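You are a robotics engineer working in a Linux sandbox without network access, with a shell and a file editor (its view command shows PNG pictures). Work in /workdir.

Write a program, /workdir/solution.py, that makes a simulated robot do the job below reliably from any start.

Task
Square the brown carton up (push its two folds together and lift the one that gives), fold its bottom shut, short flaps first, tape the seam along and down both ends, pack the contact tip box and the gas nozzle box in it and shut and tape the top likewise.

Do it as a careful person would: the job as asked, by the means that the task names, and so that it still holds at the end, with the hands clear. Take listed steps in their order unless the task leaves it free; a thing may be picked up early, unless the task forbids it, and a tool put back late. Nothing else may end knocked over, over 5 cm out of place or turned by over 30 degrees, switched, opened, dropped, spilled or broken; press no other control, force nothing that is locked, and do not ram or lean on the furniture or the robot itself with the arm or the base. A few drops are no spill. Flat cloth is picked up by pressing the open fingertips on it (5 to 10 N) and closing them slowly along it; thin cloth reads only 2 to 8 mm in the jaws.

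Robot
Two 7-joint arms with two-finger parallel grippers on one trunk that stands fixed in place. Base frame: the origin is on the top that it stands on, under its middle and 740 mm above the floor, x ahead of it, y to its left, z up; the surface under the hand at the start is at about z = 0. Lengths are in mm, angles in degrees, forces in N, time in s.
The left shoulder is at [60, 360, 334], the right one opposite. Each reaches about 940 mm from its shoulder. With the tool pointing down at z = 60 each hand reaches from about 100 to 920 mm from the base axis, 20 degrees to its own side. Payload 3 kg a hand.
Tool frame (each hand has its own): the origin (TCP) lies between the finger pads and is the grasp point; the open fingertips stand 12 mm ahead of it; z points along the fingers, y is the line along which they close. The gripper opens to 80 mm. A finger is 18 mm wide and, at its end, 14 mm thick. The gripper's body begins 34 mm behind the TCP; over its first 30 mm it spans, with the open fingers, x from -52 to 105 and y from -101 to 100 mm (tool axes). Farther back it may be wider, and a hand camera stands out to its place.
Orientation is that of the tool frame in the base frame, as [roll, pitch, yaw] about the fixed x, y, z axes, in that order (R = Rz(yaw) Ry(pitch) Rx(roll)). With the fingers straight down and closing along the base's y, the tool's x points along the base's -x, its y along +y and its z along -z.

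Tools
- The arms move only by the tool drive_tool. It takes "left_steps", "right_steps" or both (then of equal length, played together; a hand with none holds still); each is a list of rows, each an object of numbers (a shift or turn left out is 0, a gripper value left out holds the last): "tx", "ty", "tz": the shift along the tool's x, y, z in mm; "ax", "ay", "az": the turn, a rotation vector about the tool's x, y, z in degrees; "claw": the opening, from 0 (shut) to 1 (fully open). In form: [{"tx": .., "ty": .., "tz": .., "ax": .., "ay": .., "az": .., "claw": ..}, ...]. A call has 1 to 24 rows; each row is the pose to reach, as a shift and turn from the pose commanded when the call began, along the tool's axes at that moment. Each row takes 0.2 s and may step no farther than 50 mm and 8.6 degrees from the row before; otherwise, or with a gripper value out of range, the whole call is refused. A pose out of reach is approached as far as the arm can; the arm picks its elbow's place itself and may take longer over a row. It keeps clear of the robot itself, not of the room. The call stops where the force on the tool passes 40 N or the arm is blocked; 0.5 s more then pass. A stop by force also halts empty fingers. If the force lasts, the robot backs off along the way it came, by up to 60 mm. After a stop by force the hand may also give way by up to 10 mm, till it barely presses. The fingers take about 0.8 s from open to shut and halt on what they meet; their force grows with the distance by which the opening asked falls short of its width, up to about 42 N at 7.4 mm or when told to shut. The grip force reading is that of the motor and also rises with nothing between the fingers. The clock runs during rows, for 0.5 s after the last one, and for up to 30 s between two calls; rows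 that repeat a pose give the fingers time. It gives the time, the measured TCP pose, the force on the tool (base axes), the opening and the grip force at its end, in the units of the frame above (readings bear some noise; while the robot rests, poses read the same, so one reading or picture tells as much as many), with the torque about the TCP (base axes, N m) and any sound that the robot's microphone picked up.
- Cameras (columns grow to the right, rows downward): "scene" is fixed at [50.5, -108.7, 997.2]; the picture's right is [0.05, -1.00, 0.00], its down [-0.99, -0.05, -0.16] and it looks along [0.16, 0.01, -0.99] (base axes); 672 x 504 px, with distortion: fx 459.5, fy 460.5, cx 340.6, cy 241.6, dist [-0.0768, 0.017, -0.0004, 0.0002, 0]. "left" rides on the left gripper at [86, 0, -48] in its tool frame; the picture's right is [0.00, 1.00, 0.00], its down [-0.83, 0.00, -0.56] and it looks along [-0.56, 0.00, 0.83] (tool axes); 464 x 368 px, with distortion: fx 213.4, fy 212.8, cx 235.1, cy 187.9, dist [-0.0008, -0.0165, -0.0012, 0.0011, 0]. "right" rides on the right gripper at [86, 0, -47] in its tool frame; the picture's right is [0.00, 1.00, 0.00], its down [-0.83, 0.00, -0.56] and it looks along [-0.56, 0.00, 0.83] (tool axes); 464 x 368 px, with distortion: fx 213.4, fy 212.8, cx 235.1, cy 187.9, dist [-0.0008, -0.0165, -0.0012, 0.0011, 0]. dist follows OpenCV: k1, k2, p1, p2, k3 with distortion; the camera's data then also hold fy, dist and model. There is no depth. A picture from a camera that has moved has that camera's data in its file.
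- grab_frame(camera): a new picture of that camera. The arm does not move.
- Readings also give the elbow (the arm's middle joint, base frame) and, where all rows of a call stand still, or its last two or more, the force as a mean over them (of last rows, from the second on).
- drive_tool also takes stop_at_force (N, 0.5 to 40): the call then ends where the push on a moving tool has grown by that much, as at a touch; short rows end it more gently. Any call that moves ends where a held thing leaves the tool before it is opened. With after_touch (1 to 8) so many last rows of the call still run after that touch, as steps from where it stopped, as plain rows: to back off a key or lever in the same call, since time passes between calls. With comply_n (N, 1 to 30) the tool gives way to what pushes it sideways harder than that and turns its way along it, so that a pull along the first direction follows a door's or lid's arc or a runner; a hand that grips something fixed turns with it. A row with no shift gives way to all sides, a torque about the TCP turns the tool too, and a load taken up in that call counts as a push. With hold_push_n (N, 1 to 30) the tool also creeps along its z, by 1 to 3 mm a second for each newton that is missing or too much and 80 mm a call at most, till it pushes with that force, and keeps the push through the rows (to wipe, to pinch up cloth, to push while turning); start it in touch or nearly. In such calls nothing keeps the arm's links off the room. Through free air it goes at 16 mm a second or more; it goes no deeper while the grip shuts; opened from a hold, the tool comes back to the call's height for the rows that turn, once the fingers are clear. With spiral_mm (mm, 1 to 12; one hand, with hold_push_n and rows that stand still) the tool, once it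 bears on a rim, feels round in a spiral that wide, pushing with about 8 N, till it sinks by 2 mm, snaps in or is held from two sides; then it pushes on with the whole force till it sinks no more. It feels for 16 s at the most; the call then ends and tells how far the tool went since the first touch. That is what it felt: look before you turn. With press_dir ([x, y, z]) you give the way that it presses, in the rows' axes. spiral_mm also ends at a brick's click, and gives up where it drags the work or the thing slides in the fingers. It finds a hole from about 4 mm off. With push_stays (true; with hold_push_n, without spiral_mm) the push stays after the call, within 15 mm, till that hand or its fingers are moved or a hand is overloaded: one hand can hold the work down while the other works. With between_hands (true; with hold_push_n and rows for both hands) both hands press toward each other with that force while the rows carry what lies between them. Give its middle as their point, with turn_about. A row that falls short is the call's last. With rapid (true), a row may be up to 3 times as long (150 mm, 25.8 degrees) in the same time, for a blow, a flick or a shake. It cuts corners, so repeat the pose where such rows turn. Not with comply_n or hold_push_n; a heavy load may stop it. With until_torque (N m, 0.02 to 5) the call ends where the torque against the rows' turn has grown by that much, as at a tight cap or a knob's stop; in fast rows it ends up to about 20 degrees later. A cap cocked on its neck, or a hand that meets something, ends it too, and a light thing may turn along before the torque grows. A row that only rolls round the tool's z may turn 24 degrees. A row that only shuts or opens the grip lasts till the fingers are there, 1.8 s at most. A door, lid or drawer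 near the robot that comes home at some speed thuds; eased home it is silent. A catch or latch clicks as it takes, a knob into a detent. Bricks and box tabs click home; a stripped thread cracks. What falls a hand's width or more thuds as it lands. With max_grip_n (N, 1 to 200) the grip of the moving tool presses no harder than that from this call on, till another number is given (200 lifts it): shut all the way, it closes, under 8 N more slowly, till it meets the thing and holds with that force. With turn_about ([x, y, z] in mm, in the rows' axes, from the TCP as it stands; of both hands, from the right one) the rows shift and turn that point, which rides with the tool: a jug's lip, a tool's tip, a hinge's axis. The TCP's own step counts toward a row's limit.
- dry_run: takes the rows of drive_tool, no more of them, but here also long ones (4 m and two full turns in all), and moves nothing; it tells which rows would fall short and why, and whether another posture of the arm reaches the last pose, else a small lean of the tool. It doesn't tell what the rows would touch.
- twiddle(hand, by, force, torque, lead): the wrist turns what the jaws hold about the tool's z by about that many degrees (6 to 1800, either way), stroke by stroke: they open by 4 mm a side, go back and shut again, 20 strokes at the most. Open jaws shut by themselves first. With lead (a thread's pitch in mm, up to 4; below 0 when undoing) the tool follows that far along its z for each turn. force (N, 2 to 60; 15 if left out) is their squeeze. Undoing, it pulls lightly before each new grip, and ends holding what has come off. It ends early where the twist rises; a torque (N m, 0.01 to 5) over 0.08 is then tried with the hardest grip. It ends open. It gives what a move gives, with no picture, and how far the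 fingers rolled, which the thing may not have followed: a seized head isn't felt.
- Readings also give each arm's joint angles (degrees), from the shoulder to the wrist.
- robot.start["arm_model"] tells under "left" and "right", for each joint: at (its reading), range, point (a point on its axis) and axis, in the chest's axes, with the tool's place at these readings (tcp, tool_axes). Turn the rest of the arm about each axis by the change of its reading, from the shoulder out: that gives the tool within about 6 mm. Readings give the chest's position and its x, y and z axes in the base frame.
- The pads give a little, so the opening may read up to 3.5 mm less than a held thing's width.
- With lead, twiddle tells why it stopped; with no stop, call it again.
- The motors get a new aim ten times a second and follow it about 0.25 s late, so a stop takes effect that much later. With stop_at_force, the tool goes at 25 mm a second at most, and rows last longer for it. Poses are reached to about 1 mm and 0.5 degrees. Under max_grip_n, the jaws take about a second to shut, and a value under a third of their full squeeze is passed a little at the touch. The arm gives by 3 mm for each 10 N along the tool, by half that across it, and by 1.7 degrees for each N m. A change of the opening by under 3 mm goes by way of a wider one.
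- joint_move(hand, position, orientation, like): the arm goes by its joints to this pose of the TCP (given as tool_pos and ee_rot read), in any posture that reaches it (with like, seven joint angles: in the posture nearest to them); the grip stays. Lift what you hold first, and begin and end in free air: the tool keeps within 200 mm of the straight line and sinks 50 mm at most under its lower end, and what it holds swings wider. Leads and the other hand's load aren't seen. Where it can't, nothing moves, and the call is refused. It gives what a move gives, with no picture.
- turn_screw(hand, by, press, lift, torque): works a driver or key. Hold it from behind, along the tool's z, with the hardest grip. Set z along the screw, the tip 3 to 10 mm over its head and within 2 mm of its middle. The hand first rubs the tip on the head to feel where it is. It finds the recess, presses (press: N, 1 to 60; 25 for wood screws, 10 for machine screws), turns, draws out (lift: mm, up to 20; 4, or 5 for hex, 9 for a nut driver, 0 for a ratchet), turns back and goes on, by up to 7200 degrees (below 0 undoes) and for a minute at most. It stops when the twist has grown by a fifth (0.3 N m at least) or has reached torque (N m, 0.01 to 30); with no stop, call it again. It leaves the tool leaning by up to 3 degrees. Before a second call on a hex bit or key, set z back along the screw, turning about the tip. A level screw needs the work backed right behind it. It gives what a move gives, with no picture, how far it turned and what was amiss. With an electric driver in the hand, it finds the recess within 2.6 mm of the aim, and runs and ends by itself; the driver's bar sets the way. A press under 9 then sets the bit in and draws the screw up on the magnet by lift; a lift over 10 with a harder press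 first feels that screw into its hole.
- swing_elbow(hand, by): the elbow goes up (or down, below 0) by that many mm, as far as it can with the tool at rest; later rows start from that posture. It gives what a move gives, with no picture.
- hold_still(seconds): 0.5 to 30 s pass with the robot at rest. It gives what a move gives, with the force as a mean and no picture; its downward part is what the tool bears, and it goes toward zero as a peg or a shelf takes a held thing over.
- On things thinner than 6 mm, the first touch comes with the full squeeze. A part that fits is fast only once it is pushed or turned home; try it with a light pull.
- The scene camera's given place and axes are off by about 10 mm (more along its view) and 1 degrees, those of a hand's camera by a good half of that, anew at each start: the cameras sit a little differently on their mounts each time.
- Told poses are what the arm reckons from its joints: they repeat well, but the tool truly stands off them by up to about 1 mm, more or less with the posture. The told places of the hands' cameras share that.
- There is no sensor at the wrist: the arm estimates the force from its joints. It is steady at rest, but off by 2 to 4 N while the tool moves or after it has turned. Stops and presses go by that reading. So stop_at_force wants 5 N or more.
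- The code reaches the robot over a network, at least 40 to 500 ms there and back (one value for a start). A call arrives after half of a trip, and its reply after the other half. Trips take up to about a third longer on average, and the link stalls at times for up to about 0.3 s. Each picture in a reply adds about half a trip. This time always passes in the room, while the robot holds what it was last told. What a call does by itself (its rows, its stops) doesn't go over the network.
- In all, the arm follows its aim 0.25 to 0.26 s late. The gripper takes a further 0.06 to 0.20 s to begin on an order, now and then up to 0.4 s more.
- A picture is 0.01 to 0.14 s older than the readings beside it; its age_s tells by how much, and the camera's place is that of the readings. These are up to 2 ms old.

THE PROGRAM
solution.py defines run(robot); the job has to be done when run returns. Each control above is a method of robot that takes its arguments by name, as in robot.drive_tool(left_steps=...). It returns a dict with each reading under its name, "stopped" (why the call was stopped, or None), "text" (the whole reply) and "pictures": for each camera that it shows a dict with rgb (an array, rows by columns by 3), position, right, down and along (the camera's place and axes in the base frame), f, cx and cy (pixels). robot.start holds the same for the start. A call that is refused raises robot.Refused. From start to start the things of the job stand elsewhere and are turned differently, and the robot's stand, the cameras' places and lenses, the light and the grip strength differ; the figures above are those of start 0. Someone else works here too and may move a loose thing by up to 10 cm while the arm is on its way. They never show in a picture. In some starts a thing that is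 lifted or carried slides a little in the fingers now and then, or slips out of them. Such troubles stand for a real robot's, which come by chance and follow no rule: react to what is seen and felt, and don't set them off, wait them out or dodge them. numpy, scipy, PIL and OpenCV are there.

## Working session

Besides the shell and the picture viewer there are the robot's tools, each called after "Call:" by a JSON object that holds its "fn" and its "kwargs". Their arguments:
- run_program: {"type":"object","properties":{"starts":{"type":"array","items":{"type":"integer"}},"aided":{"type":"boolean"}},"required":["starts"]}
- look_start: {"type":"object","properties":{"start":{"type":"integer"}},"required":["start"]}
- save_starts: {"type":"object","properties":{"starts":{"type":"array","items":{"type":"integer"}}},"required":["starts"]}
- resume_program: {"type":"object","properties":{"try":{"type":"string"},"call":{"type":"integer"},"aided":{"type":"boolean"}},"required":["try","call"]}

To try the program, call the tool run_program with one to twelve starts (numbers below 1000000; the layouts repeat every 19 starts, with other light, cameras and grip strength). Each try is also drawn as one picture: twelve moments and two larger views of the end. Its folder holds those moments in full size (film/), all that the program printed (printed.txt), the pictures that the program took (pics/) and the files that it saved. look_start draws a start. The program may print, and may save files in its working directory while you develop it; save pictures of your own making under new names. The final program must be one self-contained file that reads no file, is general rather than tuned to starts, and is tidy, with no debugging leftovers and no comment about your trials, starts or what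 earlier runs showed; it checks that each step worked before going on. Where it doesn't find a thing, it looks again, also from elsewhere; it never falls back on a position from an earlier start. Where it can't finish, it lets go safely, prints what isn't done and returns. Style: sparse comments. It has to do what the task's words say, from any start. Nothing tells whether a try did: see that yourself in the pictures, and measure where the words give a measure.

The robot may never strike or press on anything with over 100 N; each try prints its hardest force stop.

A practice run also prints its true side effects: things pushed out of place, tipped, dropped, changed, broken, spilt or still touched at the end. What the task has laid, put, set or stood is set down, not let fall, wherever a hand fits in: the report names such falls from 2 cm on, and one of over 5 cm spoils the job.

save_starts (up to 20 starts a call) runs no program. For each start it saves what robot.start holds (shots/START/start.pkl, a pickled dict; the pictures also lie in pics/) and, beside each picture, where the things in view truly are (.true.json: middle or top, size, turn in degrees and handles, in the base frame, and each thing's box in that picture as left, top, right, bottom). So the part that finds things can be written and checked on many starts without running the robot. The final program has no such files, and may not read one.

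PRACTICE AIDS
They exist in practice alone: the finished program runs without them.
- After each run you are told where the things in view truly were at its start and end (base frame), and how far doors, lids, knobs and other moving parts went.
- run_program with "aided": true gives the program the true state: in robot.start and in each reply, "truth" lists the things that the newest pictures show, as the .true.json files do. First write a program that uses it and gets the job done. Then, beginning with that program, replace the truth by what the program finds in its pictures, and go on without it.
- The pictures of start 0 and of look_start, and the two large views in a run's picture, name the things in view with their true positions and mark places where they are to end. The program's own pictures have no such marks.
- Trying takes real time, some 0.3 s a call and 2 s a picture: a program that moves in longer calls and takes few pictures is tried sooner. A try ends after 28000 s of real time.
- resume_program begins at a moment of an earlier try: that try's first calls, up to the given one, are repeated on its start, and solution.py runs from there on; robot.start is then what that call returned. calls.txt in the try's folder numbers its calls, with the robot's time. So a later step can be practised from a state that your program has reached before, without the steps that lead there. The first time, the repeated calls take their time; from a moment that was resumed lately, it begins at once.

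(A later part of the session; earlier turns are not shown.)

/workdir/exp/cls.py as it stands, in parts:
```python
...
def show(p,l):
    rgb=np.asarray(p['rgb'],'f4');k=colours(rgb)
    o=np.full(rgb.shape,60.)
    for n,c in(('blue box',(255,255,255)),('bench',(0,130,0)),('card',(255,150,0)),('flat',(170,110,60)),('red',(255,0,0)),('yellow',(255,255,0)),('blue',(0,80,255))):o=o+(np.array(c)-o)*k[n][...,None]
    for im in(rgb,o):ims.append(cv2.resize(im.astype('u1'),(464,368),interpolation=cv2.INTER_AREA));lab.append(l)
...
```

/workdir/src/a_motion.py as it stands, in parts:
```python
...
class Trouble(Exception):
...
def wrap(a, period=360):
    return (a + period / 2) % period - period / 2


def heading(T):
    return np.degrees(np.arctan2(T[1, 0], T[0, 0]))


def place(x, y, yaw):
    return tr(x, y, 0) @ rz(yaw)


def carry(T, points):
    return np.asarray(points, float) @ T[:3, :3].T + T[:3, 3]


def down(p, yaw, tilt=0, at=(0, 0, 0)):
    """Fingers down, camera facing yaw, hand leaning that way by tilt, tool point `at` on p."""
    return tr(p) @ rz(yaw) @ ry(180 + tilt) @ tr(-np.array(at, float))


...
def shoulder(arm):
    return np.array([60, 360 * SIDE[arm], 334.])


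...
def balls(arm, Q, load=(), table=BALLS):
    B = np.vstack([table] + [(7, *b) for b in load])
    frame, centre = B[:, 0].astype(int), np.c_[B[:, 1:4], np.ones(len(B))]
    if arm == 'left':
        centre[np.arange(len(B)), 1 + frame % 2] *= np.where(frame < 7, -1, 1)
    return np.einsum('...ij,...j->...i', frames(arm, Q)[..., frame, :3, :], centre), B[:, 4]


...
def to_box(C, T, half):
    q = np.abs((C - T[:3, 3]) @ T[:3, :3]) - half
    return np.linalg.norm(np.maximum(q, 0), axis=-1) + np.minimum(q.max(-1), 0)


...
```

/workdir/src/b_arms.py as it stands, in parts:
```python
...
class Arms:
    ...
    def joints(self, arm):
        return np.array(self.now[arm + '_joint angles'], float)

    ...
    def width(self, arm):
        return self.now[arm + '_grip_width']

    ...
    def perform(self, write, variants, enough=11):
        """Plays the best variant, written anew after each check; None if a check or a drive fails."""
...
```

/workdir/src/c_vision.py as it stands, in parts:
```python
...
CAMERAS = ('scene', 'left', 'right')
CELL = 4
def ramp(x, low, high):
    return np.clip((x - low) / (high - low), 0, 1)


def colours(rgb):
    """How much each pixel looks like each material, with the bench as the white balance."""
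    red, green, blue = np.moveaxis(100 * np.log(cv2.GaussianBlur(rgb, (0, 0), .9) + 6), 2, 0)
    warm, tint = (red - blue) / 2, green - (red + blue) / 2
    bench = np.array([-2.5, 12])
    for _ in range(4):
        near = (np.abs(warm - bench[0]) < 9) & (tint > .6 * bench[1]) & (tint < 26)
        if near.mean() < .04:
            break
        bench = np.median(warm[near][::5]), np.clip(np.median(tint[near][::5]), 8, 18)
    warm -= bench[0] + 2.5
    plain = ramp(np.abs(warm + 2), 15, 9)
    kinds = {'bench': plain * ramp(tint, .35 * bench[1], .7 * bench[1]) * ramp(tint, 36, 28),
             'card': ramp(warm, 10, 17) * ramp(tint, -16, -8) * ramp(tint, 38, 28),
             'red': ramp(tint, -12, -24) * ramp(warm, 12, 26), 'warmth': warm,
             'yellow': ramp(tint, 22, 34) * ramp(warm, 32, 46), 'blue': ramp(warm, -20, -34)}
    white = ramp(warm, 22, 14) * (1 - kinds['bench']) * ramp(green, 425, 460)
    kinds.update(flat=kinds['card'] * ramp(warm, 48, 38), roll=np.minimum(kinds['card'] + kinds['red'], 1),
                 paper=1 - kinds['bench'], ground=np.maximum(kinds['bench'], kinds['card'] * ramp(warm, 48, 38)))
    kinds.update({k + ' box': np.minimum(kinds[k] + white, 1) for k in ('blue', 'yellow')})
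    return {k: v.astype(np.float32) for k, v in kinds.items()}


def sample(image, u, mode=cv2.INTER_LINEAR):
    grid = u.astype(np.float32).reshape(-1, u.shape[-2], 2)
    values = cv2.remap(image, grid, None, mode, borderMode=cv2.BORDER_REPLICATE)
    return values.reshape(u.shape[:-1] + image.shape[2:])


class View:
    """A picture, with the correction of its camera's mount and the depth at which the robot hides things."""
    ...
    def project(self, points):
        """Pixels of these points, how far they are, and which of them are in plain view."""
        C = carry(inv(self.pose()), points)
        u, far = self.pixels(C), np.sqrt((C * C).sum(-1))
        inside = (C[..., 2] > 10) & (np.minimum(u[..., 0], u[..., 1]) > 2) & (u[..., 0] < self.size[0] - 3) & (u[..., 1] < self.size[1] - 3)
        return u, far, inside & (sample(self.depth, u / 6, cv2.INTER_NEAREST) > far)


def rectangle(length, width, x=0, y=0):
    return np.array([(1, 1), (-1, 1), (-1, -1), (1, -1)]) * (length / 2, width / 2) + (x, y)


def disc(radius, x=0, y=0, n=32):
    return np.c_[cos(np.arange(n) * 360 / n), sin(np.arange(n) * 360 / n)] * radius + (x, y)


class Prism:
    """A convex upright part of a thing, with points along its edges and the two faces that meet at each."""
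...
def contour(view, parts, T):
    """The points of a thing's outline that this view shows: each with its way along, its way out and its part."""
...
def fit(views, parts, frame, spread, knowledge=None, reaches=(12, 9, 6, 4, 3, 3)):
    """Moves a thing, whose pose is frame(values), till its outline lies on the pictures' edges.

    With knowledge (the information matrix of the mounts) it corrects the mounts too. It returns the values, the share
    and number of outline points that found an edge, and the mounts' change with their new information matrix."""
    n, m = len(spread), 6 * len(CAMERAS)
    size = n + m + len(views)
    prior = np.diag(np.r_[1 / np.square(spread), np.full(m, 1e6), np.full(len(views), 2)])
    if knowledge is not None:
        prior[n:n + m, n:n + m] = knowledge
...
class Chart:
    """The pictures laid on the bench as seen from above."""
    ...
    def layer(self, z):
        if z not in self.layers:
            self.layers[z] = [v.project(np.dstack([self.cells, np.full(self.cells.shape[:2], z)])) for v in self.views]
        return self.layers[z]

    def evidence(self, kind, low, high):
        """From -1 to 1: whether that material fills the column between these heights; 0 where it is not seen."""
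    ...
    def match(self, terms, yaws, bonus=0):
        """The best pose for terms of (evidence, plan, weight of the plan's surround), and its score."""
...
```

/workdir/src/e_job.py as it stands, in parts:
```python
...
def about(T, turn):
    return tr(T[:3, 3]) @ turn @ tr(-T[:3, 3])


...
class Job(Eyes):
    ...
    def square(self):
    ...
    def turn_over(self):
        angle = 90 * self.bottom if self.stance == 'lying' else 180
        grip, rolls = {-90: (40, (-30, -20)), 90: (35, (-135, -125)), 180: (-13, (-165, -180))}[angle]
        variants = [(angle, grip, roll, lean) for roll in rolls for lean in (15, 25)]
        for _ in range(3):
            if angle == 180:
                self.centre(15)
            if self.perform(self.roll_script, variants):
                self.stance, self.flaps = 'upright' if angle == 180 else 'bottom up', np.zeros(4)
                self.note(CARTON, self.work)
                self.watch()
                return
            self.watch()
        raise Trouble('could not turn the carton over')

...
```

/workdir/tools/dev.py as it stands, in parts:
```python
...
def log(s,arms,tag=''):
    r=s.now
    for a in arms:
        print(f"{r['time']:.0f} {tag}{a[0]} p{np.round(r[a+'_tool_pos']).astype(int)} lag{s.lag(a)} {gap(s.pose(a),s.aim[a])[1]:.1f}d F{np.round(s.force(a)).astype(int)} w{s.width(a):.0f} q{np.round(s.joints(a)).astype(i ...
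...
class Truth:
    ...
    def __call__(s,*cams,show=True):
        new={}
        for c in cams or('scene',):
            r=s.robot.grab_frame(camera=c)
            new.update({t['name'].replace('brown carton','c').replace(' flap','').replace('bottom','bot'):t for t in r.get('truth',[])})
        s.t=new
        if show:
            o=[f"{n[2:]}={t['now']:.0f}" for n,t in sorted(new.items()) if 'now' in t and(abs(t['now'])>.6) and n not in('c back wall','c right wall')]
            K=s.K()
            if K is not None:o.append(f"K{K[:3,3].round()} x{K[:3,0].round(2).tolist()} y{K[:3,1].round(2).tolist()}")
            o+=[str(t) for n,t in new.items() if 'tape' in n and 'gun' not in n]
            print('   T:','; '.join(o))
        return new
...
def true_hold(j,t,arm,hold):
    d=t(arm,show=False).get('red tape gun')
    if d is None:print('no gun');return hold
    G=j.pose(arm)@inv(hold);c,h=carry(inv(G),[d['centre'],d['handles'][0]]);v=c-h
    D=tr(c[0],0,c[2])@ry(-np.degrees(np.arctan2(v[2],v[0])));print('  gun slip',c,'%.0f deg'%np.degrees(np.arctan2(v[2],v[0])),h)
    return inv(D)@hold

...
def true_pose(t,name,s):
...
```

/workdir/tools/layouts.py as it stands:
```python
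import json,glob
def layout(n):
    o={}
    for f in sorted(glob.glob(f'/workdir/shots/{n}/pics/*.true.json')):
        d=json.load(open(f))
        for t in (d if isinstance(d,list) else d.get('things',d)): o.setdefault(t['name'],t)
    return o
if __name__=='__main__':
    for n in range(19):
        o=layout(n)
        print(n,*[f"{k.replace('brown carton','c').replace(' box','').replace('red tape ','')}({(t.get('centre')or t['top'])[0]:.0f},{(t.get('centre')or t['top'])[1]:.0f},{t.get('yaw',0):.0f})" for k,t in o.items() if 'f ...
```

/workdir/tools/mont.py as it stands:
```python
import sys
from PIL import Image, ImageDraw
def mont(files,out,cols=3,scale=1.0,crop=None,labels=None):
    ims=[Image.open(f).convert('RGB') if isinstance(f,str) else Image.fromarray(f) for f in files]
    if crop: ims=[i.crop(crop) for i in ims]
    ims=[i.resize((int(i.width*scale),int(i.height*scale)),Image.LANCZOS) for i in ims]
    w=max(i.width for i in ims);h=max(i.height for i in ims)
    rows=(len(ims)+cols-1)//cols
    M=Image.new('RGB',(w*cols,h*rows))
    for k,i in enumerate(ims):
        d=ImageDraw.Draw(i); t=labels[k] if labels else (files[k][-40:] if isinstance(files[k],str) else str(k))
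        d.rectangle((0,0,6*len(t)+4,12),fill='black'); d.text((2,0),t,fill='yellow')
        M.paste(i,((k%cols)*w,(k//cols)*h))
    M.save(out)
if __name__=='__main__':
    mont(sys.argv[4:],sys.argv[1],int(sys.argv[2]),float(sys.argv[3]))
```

View /workdir/v/a.png

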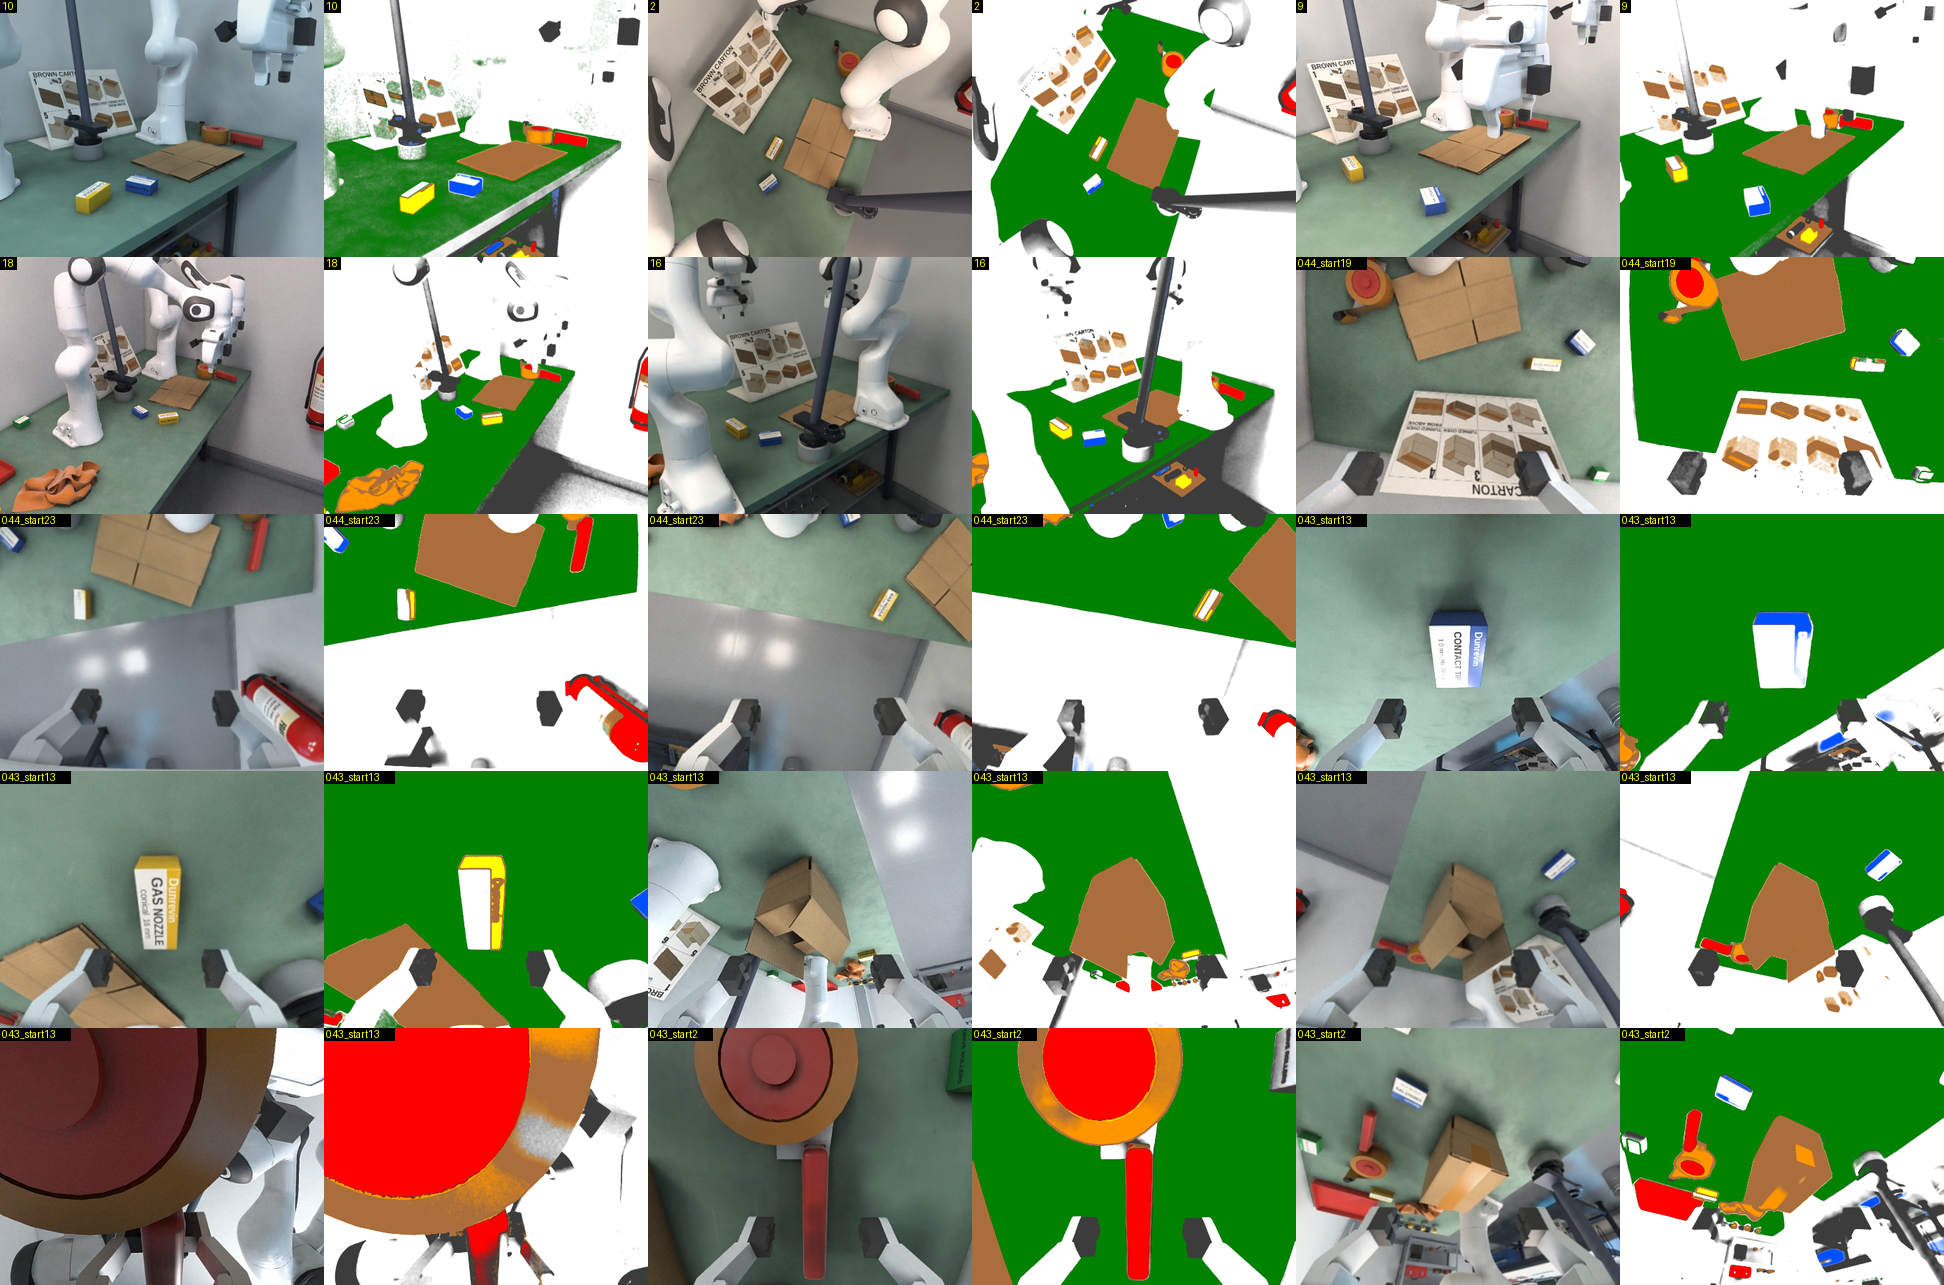

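```bash
cd /workdir; python3 - <<'E'
def rep(a,b,n=1):
    global s
    assert s.count(a)>=1,a
    s=s.replace(a,b)
s=open('src/c_vision.py').read()
rep("'yellow': ramp(tint, 22, 34) * ramp(warm, 32, 46)","'yellow': ramp(tint - .45 * warm, -1, 4) * ramp(warm, 14, 24)")
rep("    white = ramp(","    kinds['card'] *= 1 - kinds['yellow'] * ramp(tint, 12, 18)\n    white = ramp(")
open('src/c_vision.py','w').write(s)
E
cat > src/d_eyes.py <<'E'
# ---------------------------------------------------------------- finding things

CARTON, GUN = 'brown carton', 'red tape gun'
BOXES = ('contact tip box', 'gas nozzle box')
SIZE = {BOXES[0]: (70, 45, 28), BOXES[1]: (90, 35, 35), GUN: (307, 125, 58), CARTON: (340, 233, 13)}
GUN_PARTS = [(33, 7, 106, 106, 56), (-88, -18, 130, 24, 44), (115, -35, 80, 56, 54)]
RIM = {'bottom up': 162, 'upright': 94}
SHAPES = {BOXES[0]: [Prism('blue box', rectangle(70, 45), 0, 28, 4)], BOXES[1]: [Prism('yellow box', rectangle(90, 35), 0, 35, 4)],
          GUN: [Prism('roll', disc(55, 33, 7), 4, 52, 3), Prism('red', disc(38, 33, 7), 51, 54, 3),
                Prism('red', rectangle(125, 22, -90, -18), 14, 44, 5)]}
LOOKOUTS = [[(380, 230, 430, -10, 20), (400, 250, 430, -10, 10)], [(460, 470, 400, 190, 5), (430, 450, 420, 180, 5)],
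            [(400, 200, 400, 215, 0), (430, 220, 420, 200, 0)]]


def outline(name):
    return np.array([(x, y, 0) for x in (-1, -.5, 0, .5, 1) for y in (-1, 0, 1)]) * SIZE[name] / 2


def shear(axis, by):
    T = np.eye(4)
    T[0, axis] = np.radians(by)
    return T


class Eyes(Arms):
    def __init__(self, robot):
        super().__init__(robot)
        self.at, self.stance, self.flaps, self.bottom, self.skew = {}, 'flat', np.zeros(4), 0, 0
        self.work, self.views = place(300, 110, 90), []
        self.mounts = np.zeros((len(CAMERAS), 6))
        self.knowledge = np.diag(1 / np.square([6, 6, 10, .7, .7, .7] + [3.5, 3.5, 4, .45, .45, .45] * 2))

    def note(self, name, pose):
        size = SIZE[name]
        if name == CARTON and self.stance != 'flat':
            size = (208, 233, 148) if self.stance == 'lying' else (208, 148, RIM[self.stance] + 71 * cos(self.flaps.min()))
        self.at[name] = pose
        parts = GUN_PARTS if name == GUN else [(0, 0, *size)]
        self.things[name] = [(pose @ tr(x, y, size[2] / 2), np.array(size) / 2) for x, y, *size in parts]

    def obstacles(self, but):
        """Points on the bench that belong to something else."""
        ring = np.c_[disc(1, n=18), np.zeros(18)]
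        points = [ring * 52] + [shoulder(a) * [1, 1, 0] + ring * 85 for a in ARMS] + [self.clutter]
        return np.vstack(points + [carry(self.at[n], outline(n)) for n in self.things if n != but])

    def on_bench(self, p, margin):
        return p[0] < self.edge - margin

    def body(self):
        """Spheres that cover the robot as it stands."""
        found = [np.c_[np.linspace(a, b, n), np.full(n, r)] for (a, b, r), n in zip(POSTS, (2, 4, 30, 2, 2))]
        for arm in ARMS:
            half = self.width(arm) / 2
            fingers = [(7, 0, s * (half + y), z, r) for s in (1, -1) for y, z, r in ((7, 3, 13), (11, -11, 14), (17, -26, 16))]
            found.append(np.column_stack(balls(arm, self.joints(arm), table=np.vstack([BALLS[:-2], STUMP, fingers]))))
        found = np.vstack(found)
        return found[:, :3], found[:, 3]

    def look(self, *cameras):
        self.views = []
        for camera in cameras:
            picture = self.robot.grab_frame(camera=camera)['pictures'][camera]
            self.views.append(View(camera, picture, self.mounts[CAMERAS.index(camera)], *self.body()))
        return self.views

    def shape(self, name):
        """A thing's parts; of a carton with bent flaps only the walls count, and the room above them is left open."""
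        if name != CARTON:
            return SHAPES[name]
        if self.stance == 'flat':
            return [Prism('flat', rectangle(336, 233), 1, 12)]
        if self.stance == 'lying':
            return [Prism('card', rectangle(208, 233), 0, 148)]
        plan, rim = rectangle(208, 148), RIM[self.stance]
        if self.flaps.max() == 0:
            return [Prism('card', plan, 0, rim + 70)]
        return [Prism('card', plan, 0, rim - 4), Prism('card', plan, rim - 4, rim + 80, 1e3)]

    def rough(self, name, chart, near):
        """Where a thing stands on the chart, to a few millimetres."""
        parts = [p for p in self.shape(name) if len(p.points)]
        terms = [(chart.evidence(p.kind, p.low, p.high), p.plan, .5) for p in parts]
        bonus = 0 if near is None else -np.linalg.norm(chart.cells - near[:2, 3], axis=2) / 2000
        if name in BOXES:
            tinted = (chart.evidence(parts[0].kind[:-4], 15, 15) + 1) / 2 * (np.abs(chart.evidence('paper', 15, 15)) > .3)
            bonus = bonus + ramp(cv2.GaussianBlur(tinted, (0, 0), 5), .02, .14) - 1
        yaws = range(0, 360, 6) if name == GUN else range(0, 180, 6 if name in BOXES else 3)
        if name == CARTON and self.stance != 'flat':
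            yaws = heading(near) + np.arange(-45, 46, 3)
        return chart.match(terms, yaws, bonus)

    def refine(self, name, views, pose, learn):
        """Fits a thing to the pictures: its pose, its skew, and how well it fits."""
        boxy = name == CARTON and self.stance != 'flat'
        frame = lambda x: pose @ place(*x[:3]) @ shear(1 + (self.stance == 'lying'), x[3])
        x, share, count, change, knowledge = fit(views, self.shape(name), frame, (40, 40, 20, 6 if boxy else .01), self.knowledge)
        if learn and share > .6 and count > 60:
            self.mounts += change.reshape(-1, 6)
            self.knowledge = knowledge
        return pose @ place(*x[:3]), x[3], share * min(1, count / 20)

    def slot_side(self, views, pose):
        """The flat carton's frame, turned so that the slots in its upper layer lie toward -x."""
        dark = np.zeros(2)
        points = np.array([[(s * 30 + x, y, 12) for x in np.arange(-16, 17, 2.)] for s in (-1, 1) for y in (-104, -88, -72, -56, 56, 72, 88, 104)])
        for view in views:
            u, _, seen = view.project(carry(pose, points))
            level = np.log(sample(view.rgb, u).sum(2) + 10)
            whole = seen.all(1) & (sample(view.kinds['flat'], u).mean(1) > .6)
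            dark += ((np.median(level, 1) - level[:, 4:-4].min(1)) * whole).reshape(2, -1).sum(1)
        return pose @ rz(180 * (dark[1] > dark[0]))

    def find(self, name, views, chart=None):
        """Notes where these pictures show a thing; False if they do not."""
        near = self.at.get(name)
        if chart is None:
            reach = 130 + max(SIZE[name]) / 2
            chart = Chart(views, near[:2, 3] - reach, near[:2, 3] + reach)
        pose, score = self.rough(name, chart, near)
        guesses = [pose] if near is None or gap(near, pose)[0] < 6 else [pose, near]
        pose, _, share = max((self.refine(name, views, T, False) for T in guesses), key=lambda f: f[2])
        self.debug = score, share
        if share < .5:
            return False
        if name == CARTON:
            pose, self.skew, _ = self.refine(name, views, pose, True)
        if near is not None and name != GUN and gap(near, pose)[1] > 90:
            pose = pose @ rz(180)
        if name == CARTON and self.stance == 'flat' and near is None:
            pose = self.slot_side(views, pose)
        self.note(name, pose)
        return True

    def spot(self, name, *cameras):
        return self.find(name, self.look(*cameras))

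    def flap_angles(self):
        """For each flap, the least angle at which no picture shows the background through it."""
        angles = np.zeros(4)
        spots = np.stack(np.meshgrid(np.linspace(-1, 1, 13), (45, 55, 65), np.arange(0, 66, 5)), -1).reshape(-1, 14, 3)
        across, inward, up = spots[..., 0], spots[..., 1] * sin(spots[..., 2]), spots[..., 1] * cos(spots[..., 2])
        for k, (turn, out, half, foot) in enumerate(((0, 100, 62, -4), (180, 100, 62, -4), (90, 70, 94, 0), (-90, 70, 94, 0))):
            T = self.at[CARTON] @ shear(1, self.skew) @ rz(turn) @ tr(0, 0, RIM[self.stance] + foot)
            through = 0
            for view in self.views:
                u, _, seen = view.project(carry(T, np.dstack([out - inward, across * half, up])))
                through = np.maximum(through, (seen & (sample(view.kinds['card'], u) < .3)).sum(0))
            angles[k] = 5 * np.r_[through < 2, True].argmax()
        return angles

    def spot_hold(self, arm, name, hold):
        """The hold as it is now, from how the hand's camera sees the tape roll; None if it does not."""
        if name != GUN:
            return hold
        views, found = self.look(arm), []
        for x, z, droop in ((0, 0, 0), (0, 0, 10), (0, 0, 22), (0, -12, 0), (0, -12, 15), (10, 0, 0), (-10, 0, 0)):
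            slip = lambda v: tr(hold[:3, 3]) @ tr(x + v[0], v[3], z + v[1]) @ ry(droop + v[2]) @ tr(-hold[:3, 3])
            values, share = fit(views, SHAPES[GUN][:2], lambda v: self.pose(arm) @ inv(hold) @ slip(v), (20, 20, 20, 1.5), None,
                                (40, 25, 15, 9, 6, 4, 3))[:2]
            found.append((share, inv(slip(values * (1, 1, 1, 0))) @ hold))
            if share > .7:
                break
        share, hold = max(found, key=lambda f: f[0])
        self.debug = share
        return hold if share > .45 else None

    def lookout(self, k):
        for arm in ARMS:
            side = SIDE[arm]
            self.perform(lambda x, y, z, yaw, tilt: [{arm: down([x, y * side, z], yaw * side, tilt), 'claw': 80}], LOOKOUTS[k], 6)
        return self.look(*CAMERAS)

    def chart_bench(self, chart):
        """Notes the bench's edges, the walls behind them, the leaflet's stand and what else lies about."""
        free = chart.evidence('bench', 0, 0)
        xs, ys = chart.cells[:, 0, 0], chart.cells[0, :, 1]
        deep = xs[(free[:, np.abs(ys) < 600] > 0).mean(1) > .2]
        self.edge = deep.max()
        wide = ys[(free[(xs > 0) & (xs < self.edge)] > 0).mean(0) > .25]
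        self.bounds = np.array([[-350 if deep.min() > -150 else -280, wide.min()], [self.edge if self.edge > 600 else 800, wide.max()]])
        beyond = self.edge + 420 if self.edge < 600 else -550
        for y in self.bounds[:, 1]:
            if abs(y) < 830:
                self.room[f'wall fittings {y}'] = (tr(beyond, y, 300), np.array([300, 150, 400]))
        terms = [(chart.evidence('paper', 0, 0), rectangle(130, 420, -29), .8)]
        terms += [(chart.evidence('paper', z, z), rectangle(40, 420, z * .73 - 94), 0) for z in (100, 220)]
        terms += [(2 * chart.evidence('card', z, z) + 1, rectangle(50, 380, z * .73 - 94), 0) for z in (60, 160)]
        stand, score = chart.match(terms, [a + b for a in (0, 180) for b in range(-32, 33, 4)])
        self.debug = stand, score
        if score > .4:
            self.room['leaflet'] = (stand @ tr(0, 0, 128) @ ry(36), np.array([8, 215, 160]))
        clear = sum(chart.layer(0)[i][2] * sample(v.kinds['bench'], chart.layer(0)[i][0]) for i, v in enumerate(chart.views)) > .7
        taken = cv2.morphologyEx(np.uint8(~clear), cv2.MORPH_OPEN, np.ones((4, 4), np.uint8)) > 0
        points = np.c_[chart.cells[::3, ::3][taken[::3, ::3]], np.zeros(taken[::3, ::3].sum())]
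        keep = (points[:, 0] > 0) & (points[:, 0] < self.edge - 20) & (np.abs(points[:, 1]) < 650)
        keep &= np.min([np.linalg.norm(points[:, :2] - (x, y), axis=1) - r for x, y, r in ((0, 0, 80), (40, 360, 120), (40, -360, 120))], 0) > 0
        for name in self.things:
            keep &= to_box(points, self.at[name], np.array(SIZE[name]) / 2) > 25
        self.clutter = points[keep]

    def survey(self):
        """Looks the bench over from high up and notes all that is on it."""
        self.room['unseen'] = (tr(500, 0, 130), np.array([330, 900, 130]))
        views = [v for k in range(len(LOOKOUTS)) for v in self.lookout(k) if v.camera != 'scene' or k == 1]
        for name in (CARTON, GUN, *BOXES):
            if name in (CARTON, GUN):
                chart = Chart(views, (-460, -860), (800, 860))
            self.find(name, views, chart)
        self.chart_bench(chart)
        del self.room['unseen']
        for name in (CARTON, GUN, *BOXES):
            if name not in self.at:
                self.search(name)

    def search(self, name):
        """Looks for a thing all over the bench, from here and from the lookouts."""
        for k in (None, 2, 0, 1):
            views = self.look(*CAMERAS) if k is None else self.lookout(k)
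            if self.find(name, views, Chart(views, (-200, -760), (self.edge + 40, 760))):
                return
        raise Trouble(f'cannot see the {name}')

    def view_script(self, arm, turn, far):
        T = self.at[CARTON]
        high = {'flat': 230, 'lying': 300, 'bottom up': 340, 'upright': 290}[self.stance]
        return [{arm: tr(T[:3, 3]) @ rz(SIDE[arm] * turn) @ down([far, 0, high], 180, -10), 'claw': 80}]

    def watch(self):
        """Looks at the carton from both sides."""
        for arm in sorted(ARMS, key=lambda a: np.linalg.norm(self.aim[a][:2, 3] - self.at[CARTON][:2, 3])):
            self.perform(self.view_script, [(arm, turn, far) for turn, far in ((60, 220), (45, 220), (75, 200), (45, 280))], 6)
        if not self.spot(CARTON, *CAMERAS):
            self.search(CARTON)
E
cat > tools/replay.py <<'E'
exec(open('/workdir/tools/dev.py').read())
from mont import mont
class Tape:
    """plays saved looks"""
    def __init__(s,d):s.d=d;s.start=d['now']
    def grab_frame(s,camera):return {'pictures':s.d['pics']}
def load(run):return [pickle.load(open(f,'rb')) for f in sorted(glob.glob(f'/workdir/runs/{run}/look*.pkl'))]
def use(e,d):e.robot.d=d;e.now=d['now']
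def draw(v,parts,T,s=1,col=(255,0,255)):
    im=cv2.resize(np.asarray(v.picture['rgb'],'u1'),None,fx=s,fy=s,interpolation=cv2.INTER_CUBIC) if not isinstance(s,tuple) else s[0]
    if isinstance(s,tuple):s=s[1]
    P=contour(v,parts,T)
    if len(P):
        for u in v.project(carry(T,P[:,:3]))[0]:cv2.circle(im,tuple(((u+.5)*s-.5).round().astype(int).tolist()),1 if s>1 else 0,col,-1)
    return im
def err(A,B,per=360):return '%5.1f %5.1f %5.1f'%(*(A[:2,3]-B[:2,3]),wrap(heading(A)-heading(B),per))
E
cat > exp/sv.py <<'E'
exec(open('/workdir/tools/replay.py').read())
ims=[]
for n in map(int,sys.argv[1].split(',')):
    D=load(f'044_start{n}');e=Eyes(Tape(D[0]));t={}
    for d in D:t.update(d['truth'])
    t={**layout(n%19),**t}
    def lookout(k):use(e,D[k+1]);return e.look(*CAMERAS)
    e.lookout=lookout;e.search=lambda name:None
    f0=e.find;o=[]
    def find(name,*a):
        r=f0(name,*a);p=true_pose(t,name,e);o.append(f"{name[:3]} {e.debug[0]:.2f} {e.debug[1]:.2f} "+('LOST' if not r else err(e.at[name],p,180 if name in BOXES else 360) if p is not None else str(e.at[name][:2,3].round())+'%.0f'%heading(e.at[name])));e.chart=a[1];return r
    e.find=find;t0=time.time();e.survey()
    print(n,' | '.join(o),'%.1fs'%(time.time()-t0));L=e.debug[0]
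    print('    edge',e.edge,e.bounds.ravel(),'leaf %.2f'%e.debug[1],err(L,place(*t['leaflet']['centre'][:2],t['leaflet']['yaw']+90)) if 'leaflet' in t else(L[:2,3],round(heading(L))),len(e.clutter),e.mounts.ravel())
    c=e.chart;im=np.dstack([c.evidence(k,0,0)*100+110 for k in('card','bench','blue')]).astype('u1').copy();P=lambda p:((p[...,:2]-c.low)/CELL)[...,::-1].astype('i4')
    for p in e.clutter:cv2.circle(im,P(p).tolist(),0,(255,255,255))
    for k,T in e.at.items():
        for part in e.shape(k):cv2.polylines(im,[P(carry(T,np.c_[part.plan,part.plan[:,0]*0]))],1,(0,0,0))
    cv2.polylines(im,[P(carry(L,[(-94,-210,0),(-94,210,0),(94,0,0)]))],1,(255,255,0));ims.append(im[::-1,::-1].copy())
mont(ims,'v/a.png',4,1)
E
python3 exp/sv.py 19,20,21,22,23,25,26,27,29,30,34,35
```

```text
19 bro 0.78 0.88   0.8  -0.0   0.2 | red 0.54 0.78   3.6   1.0   1.0 | con 0.56 0.90  -0.8   0.7  -0.3 | gas 0.55 0.96  -1.5   0.0   0.2 8.8s
    edge 740.0 [-350. -728.  740.  856.] leaf 1.03 -317.0 -145.0  14.0 846 [-12.   -6.2  -2.1  -0.3   0.7   0.8  -2.1   1.3 -11.7   0.3   0.2  -0.1   4.8  -3.8   7.   -0.3   0.6  -0.2]
20 bro 0.72 0.93  -1.7   0.4   0.6 | red 0.56 0.88 [175. 511.]177 | con 0.78 0.95   0.3  -0.0   0.2 | gas 0.59 0.86  -0.3  -1.2  -0.1 8.5s
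    edge 392.0 [-280. -860.  800.  724.] leaf 0.88 (array([336., 180.]), 16) 146 [  2.6  -4.4  -0.7  -0.9  -0.1  -0.4  -2.8  -0.2  -6.1  -0.1   0.   -0.2  -0.6  -0.  -10.5   0.1   0.4  -0.4]
21 bro 0.73 0.93   1.1   0.4  -0.4 | red 0.54 0.85   5.9   1.3   0.3 | con 0.62 0.94  -0.0   0.7  -0.4 | gas 0.76 0.92  -0.1   1.6   0.1 7.7s
    edge 744.0 [-350. -824.  744.  824.] leaf 0.97 -360.0 154.0  20.0 1203 [ 0.   2.7 -4.8 -0.5 -0.3  0.2  2.7 -1.  -0.2  0.2  0.4 -0.3  1.9 -1.9 -6.6 -0.   0.5 -0.3]
22 bro 0.77 0.93   1.2   1.0   0.8 | red 0.59 0.84  -2.9  -1.2  -0.1 | con 0.86 0.99   1.1  -0.8   0.3 | gas 0.65 0.94   0.5  -1.2   0.3 8.8s
    edge 480.0 [-280. -860.  800.  724.] leaf 0.91 (array([-200.,  156.]), -176) 171 [ 0.4 -5.5  1.2 -0.5 -0.4  1.6  0.4 -0.6 -2.4 -0.3  0.6  0.1  0.   3.4 -0.9 -0.1 -0.   0. ]
23 bro 0.73 0.90   0.2   1.0   0.3 | red 0.55 0.87  -4.1  -1.3   0.3 | con 0.69 0.90  -1.9   1.0   0.0 | gas 0.81 0.98  -0.3   1.4  -0.7 9.0s
    edge 364.0 [-280. -860.  800.  724.] leaf 0.93 (array([228., 196.]), -8) 142 [ 0.5 -6.9 -0.9 -0.2 -0.6  1.1  1.8  0.3 -4.9 -0.7  0.3 -0.4 -0.9  2.5 -5.4 -0.1  0.3  0.3]
25 bro 0.68 0.89   1.0  -0.7  -0.1 | red 0.52 0.80   4.4   2.1   0.6 | con 0.37 0.00 LOST | gas 0.73 0.88   0.2   0.1   0.4 8.5s
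    edge 748.0 [-350. -832.  748.  828.] leaf 1.00 -316.0 -32.0  -7.0 1198 [-1.1  0.5 -3.2  0.3 -0.7  1.3  1.  -0.3 10.2  0.3 -0.1 -0.2  0.9  3.4  1.4 -0.3  0.2  0. ]
26 bro 0.73 0.93  -1.2   1.8   0.5 | red 0.67 0.89  -6.0  -0.9   0.4 | con 0.68 0.94  -1.7   0.8   0.4 | gas 0.69 0.90  -1.4   0.9  -0.6 8.5s
    edge 460.0 [-280. -860.  800.  728.] leaf 0.87 (array([-236.,  160.]), 180) 164 [ 1.5  3.4 -2.4 -0.5  0.4  0.6  0.8 -2.7  5.7 -0.8 -0.  -0.8  0.4 -1.4  0.3  0.4 -0.3 -0.2]
27 bro 0.56 0.88   0.3   0.7  -0.6 | red 0.57 0.87   1.0   1.8   0.2 | con 0.65 0.90   0.3  -0.6   0.4 | gas 0.72 0.98  -0.1  -0.0  -0.1 8.1s
    edge 744.0 [-350. -728.  744.  856.] leaf 0.98 -395.0 -62.0  46.0 843 [  1.8  -4.9  -5.2   0.5   0.5   0.5   5.1   1.  -12.    0.2   0.3  -0.4   3.3  -2.3  -8.2  -0.5  -0.    0. ]
29 bro 0.78 0.95  -2.2   2.3   0.4 | red 0.66 0.87  -4.9  -0.6   0.3 | con 0.77 0.95  -0.6  -0.2   0.4 | gas 0.75 0.98  -0.4  -0.3   0.1 8.2s
    edge 460.0 [-280. -860.  800.  728.] leaf 1.02 (array([340., 212.]), 16) 174 [  2.3  -6.5 -10.8  -0.5   1.1   0.4  -2.1  -0.8  -3.8  -0.2  -0.1   0.2   0.4  -0.5   2.1  -0.    0.1  -0.1]
30 bro 0.83 0.95  -1.3   0.6   0.6 | red 0.67 0.88  -5.1  -2.5   0.2 | con 0.75 0.90  -0.5   0.1   0.3 | gas 0.79 0.98   0.1   0.1   0.0 8.1s
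    edge 456.0 [-280. -860.  800.  728.] leaf 1.07 (array([344., 272.]), 4) 174 [ 2.8 -0.1  2.8  0.   1.1 -0.4  0.9 -3.   1.7 -0.   0.7 -0.3  2.   0.8 -4.3  0.   0.1  0.6]
34 bro 0.75 0.90  -2.7  -0.4   0.2 | red 0.66 0.83  -6.4  -1.4   0.4 | con 0.80 0.95  -0.9  -0.9   0.6 | gas 0.76 0.95  -1.5   0.8   0.6 8.3s
    edge 452.0 [-280. -860.  800.  728.] leaf 1.17 (array([256., 256.]), 0) 157 [ 0.3 -0.4 -1.6 -0.  -0.4 -0.3  1.3  2.4  3.9 -0.3 -0.  -0.1  0.4  2.7  6.3 -0.2  0.1 -0. ]
35 bro 0.71 0.93  -1.0  -1.8  -0.5 | red 0.52 0.80   2.1  -0.2   0.3 | con 0.72 0.86  -2.2  -0.6  -0.5 | gas 0.69 0.96  -1.2  -1.1   0.0 7.7s
    edge 744.0 [-350. -832.  744.  824.] leaf 1.00 -351.0  33.0  20.0 1187 [ 6.3  0.8  7.5 -0.8  1.   1.1  0.2 -0.1  1.9 -0.   0.  -0.1  0.3 -0.7 -5.3  0.   0.   0.2]
```

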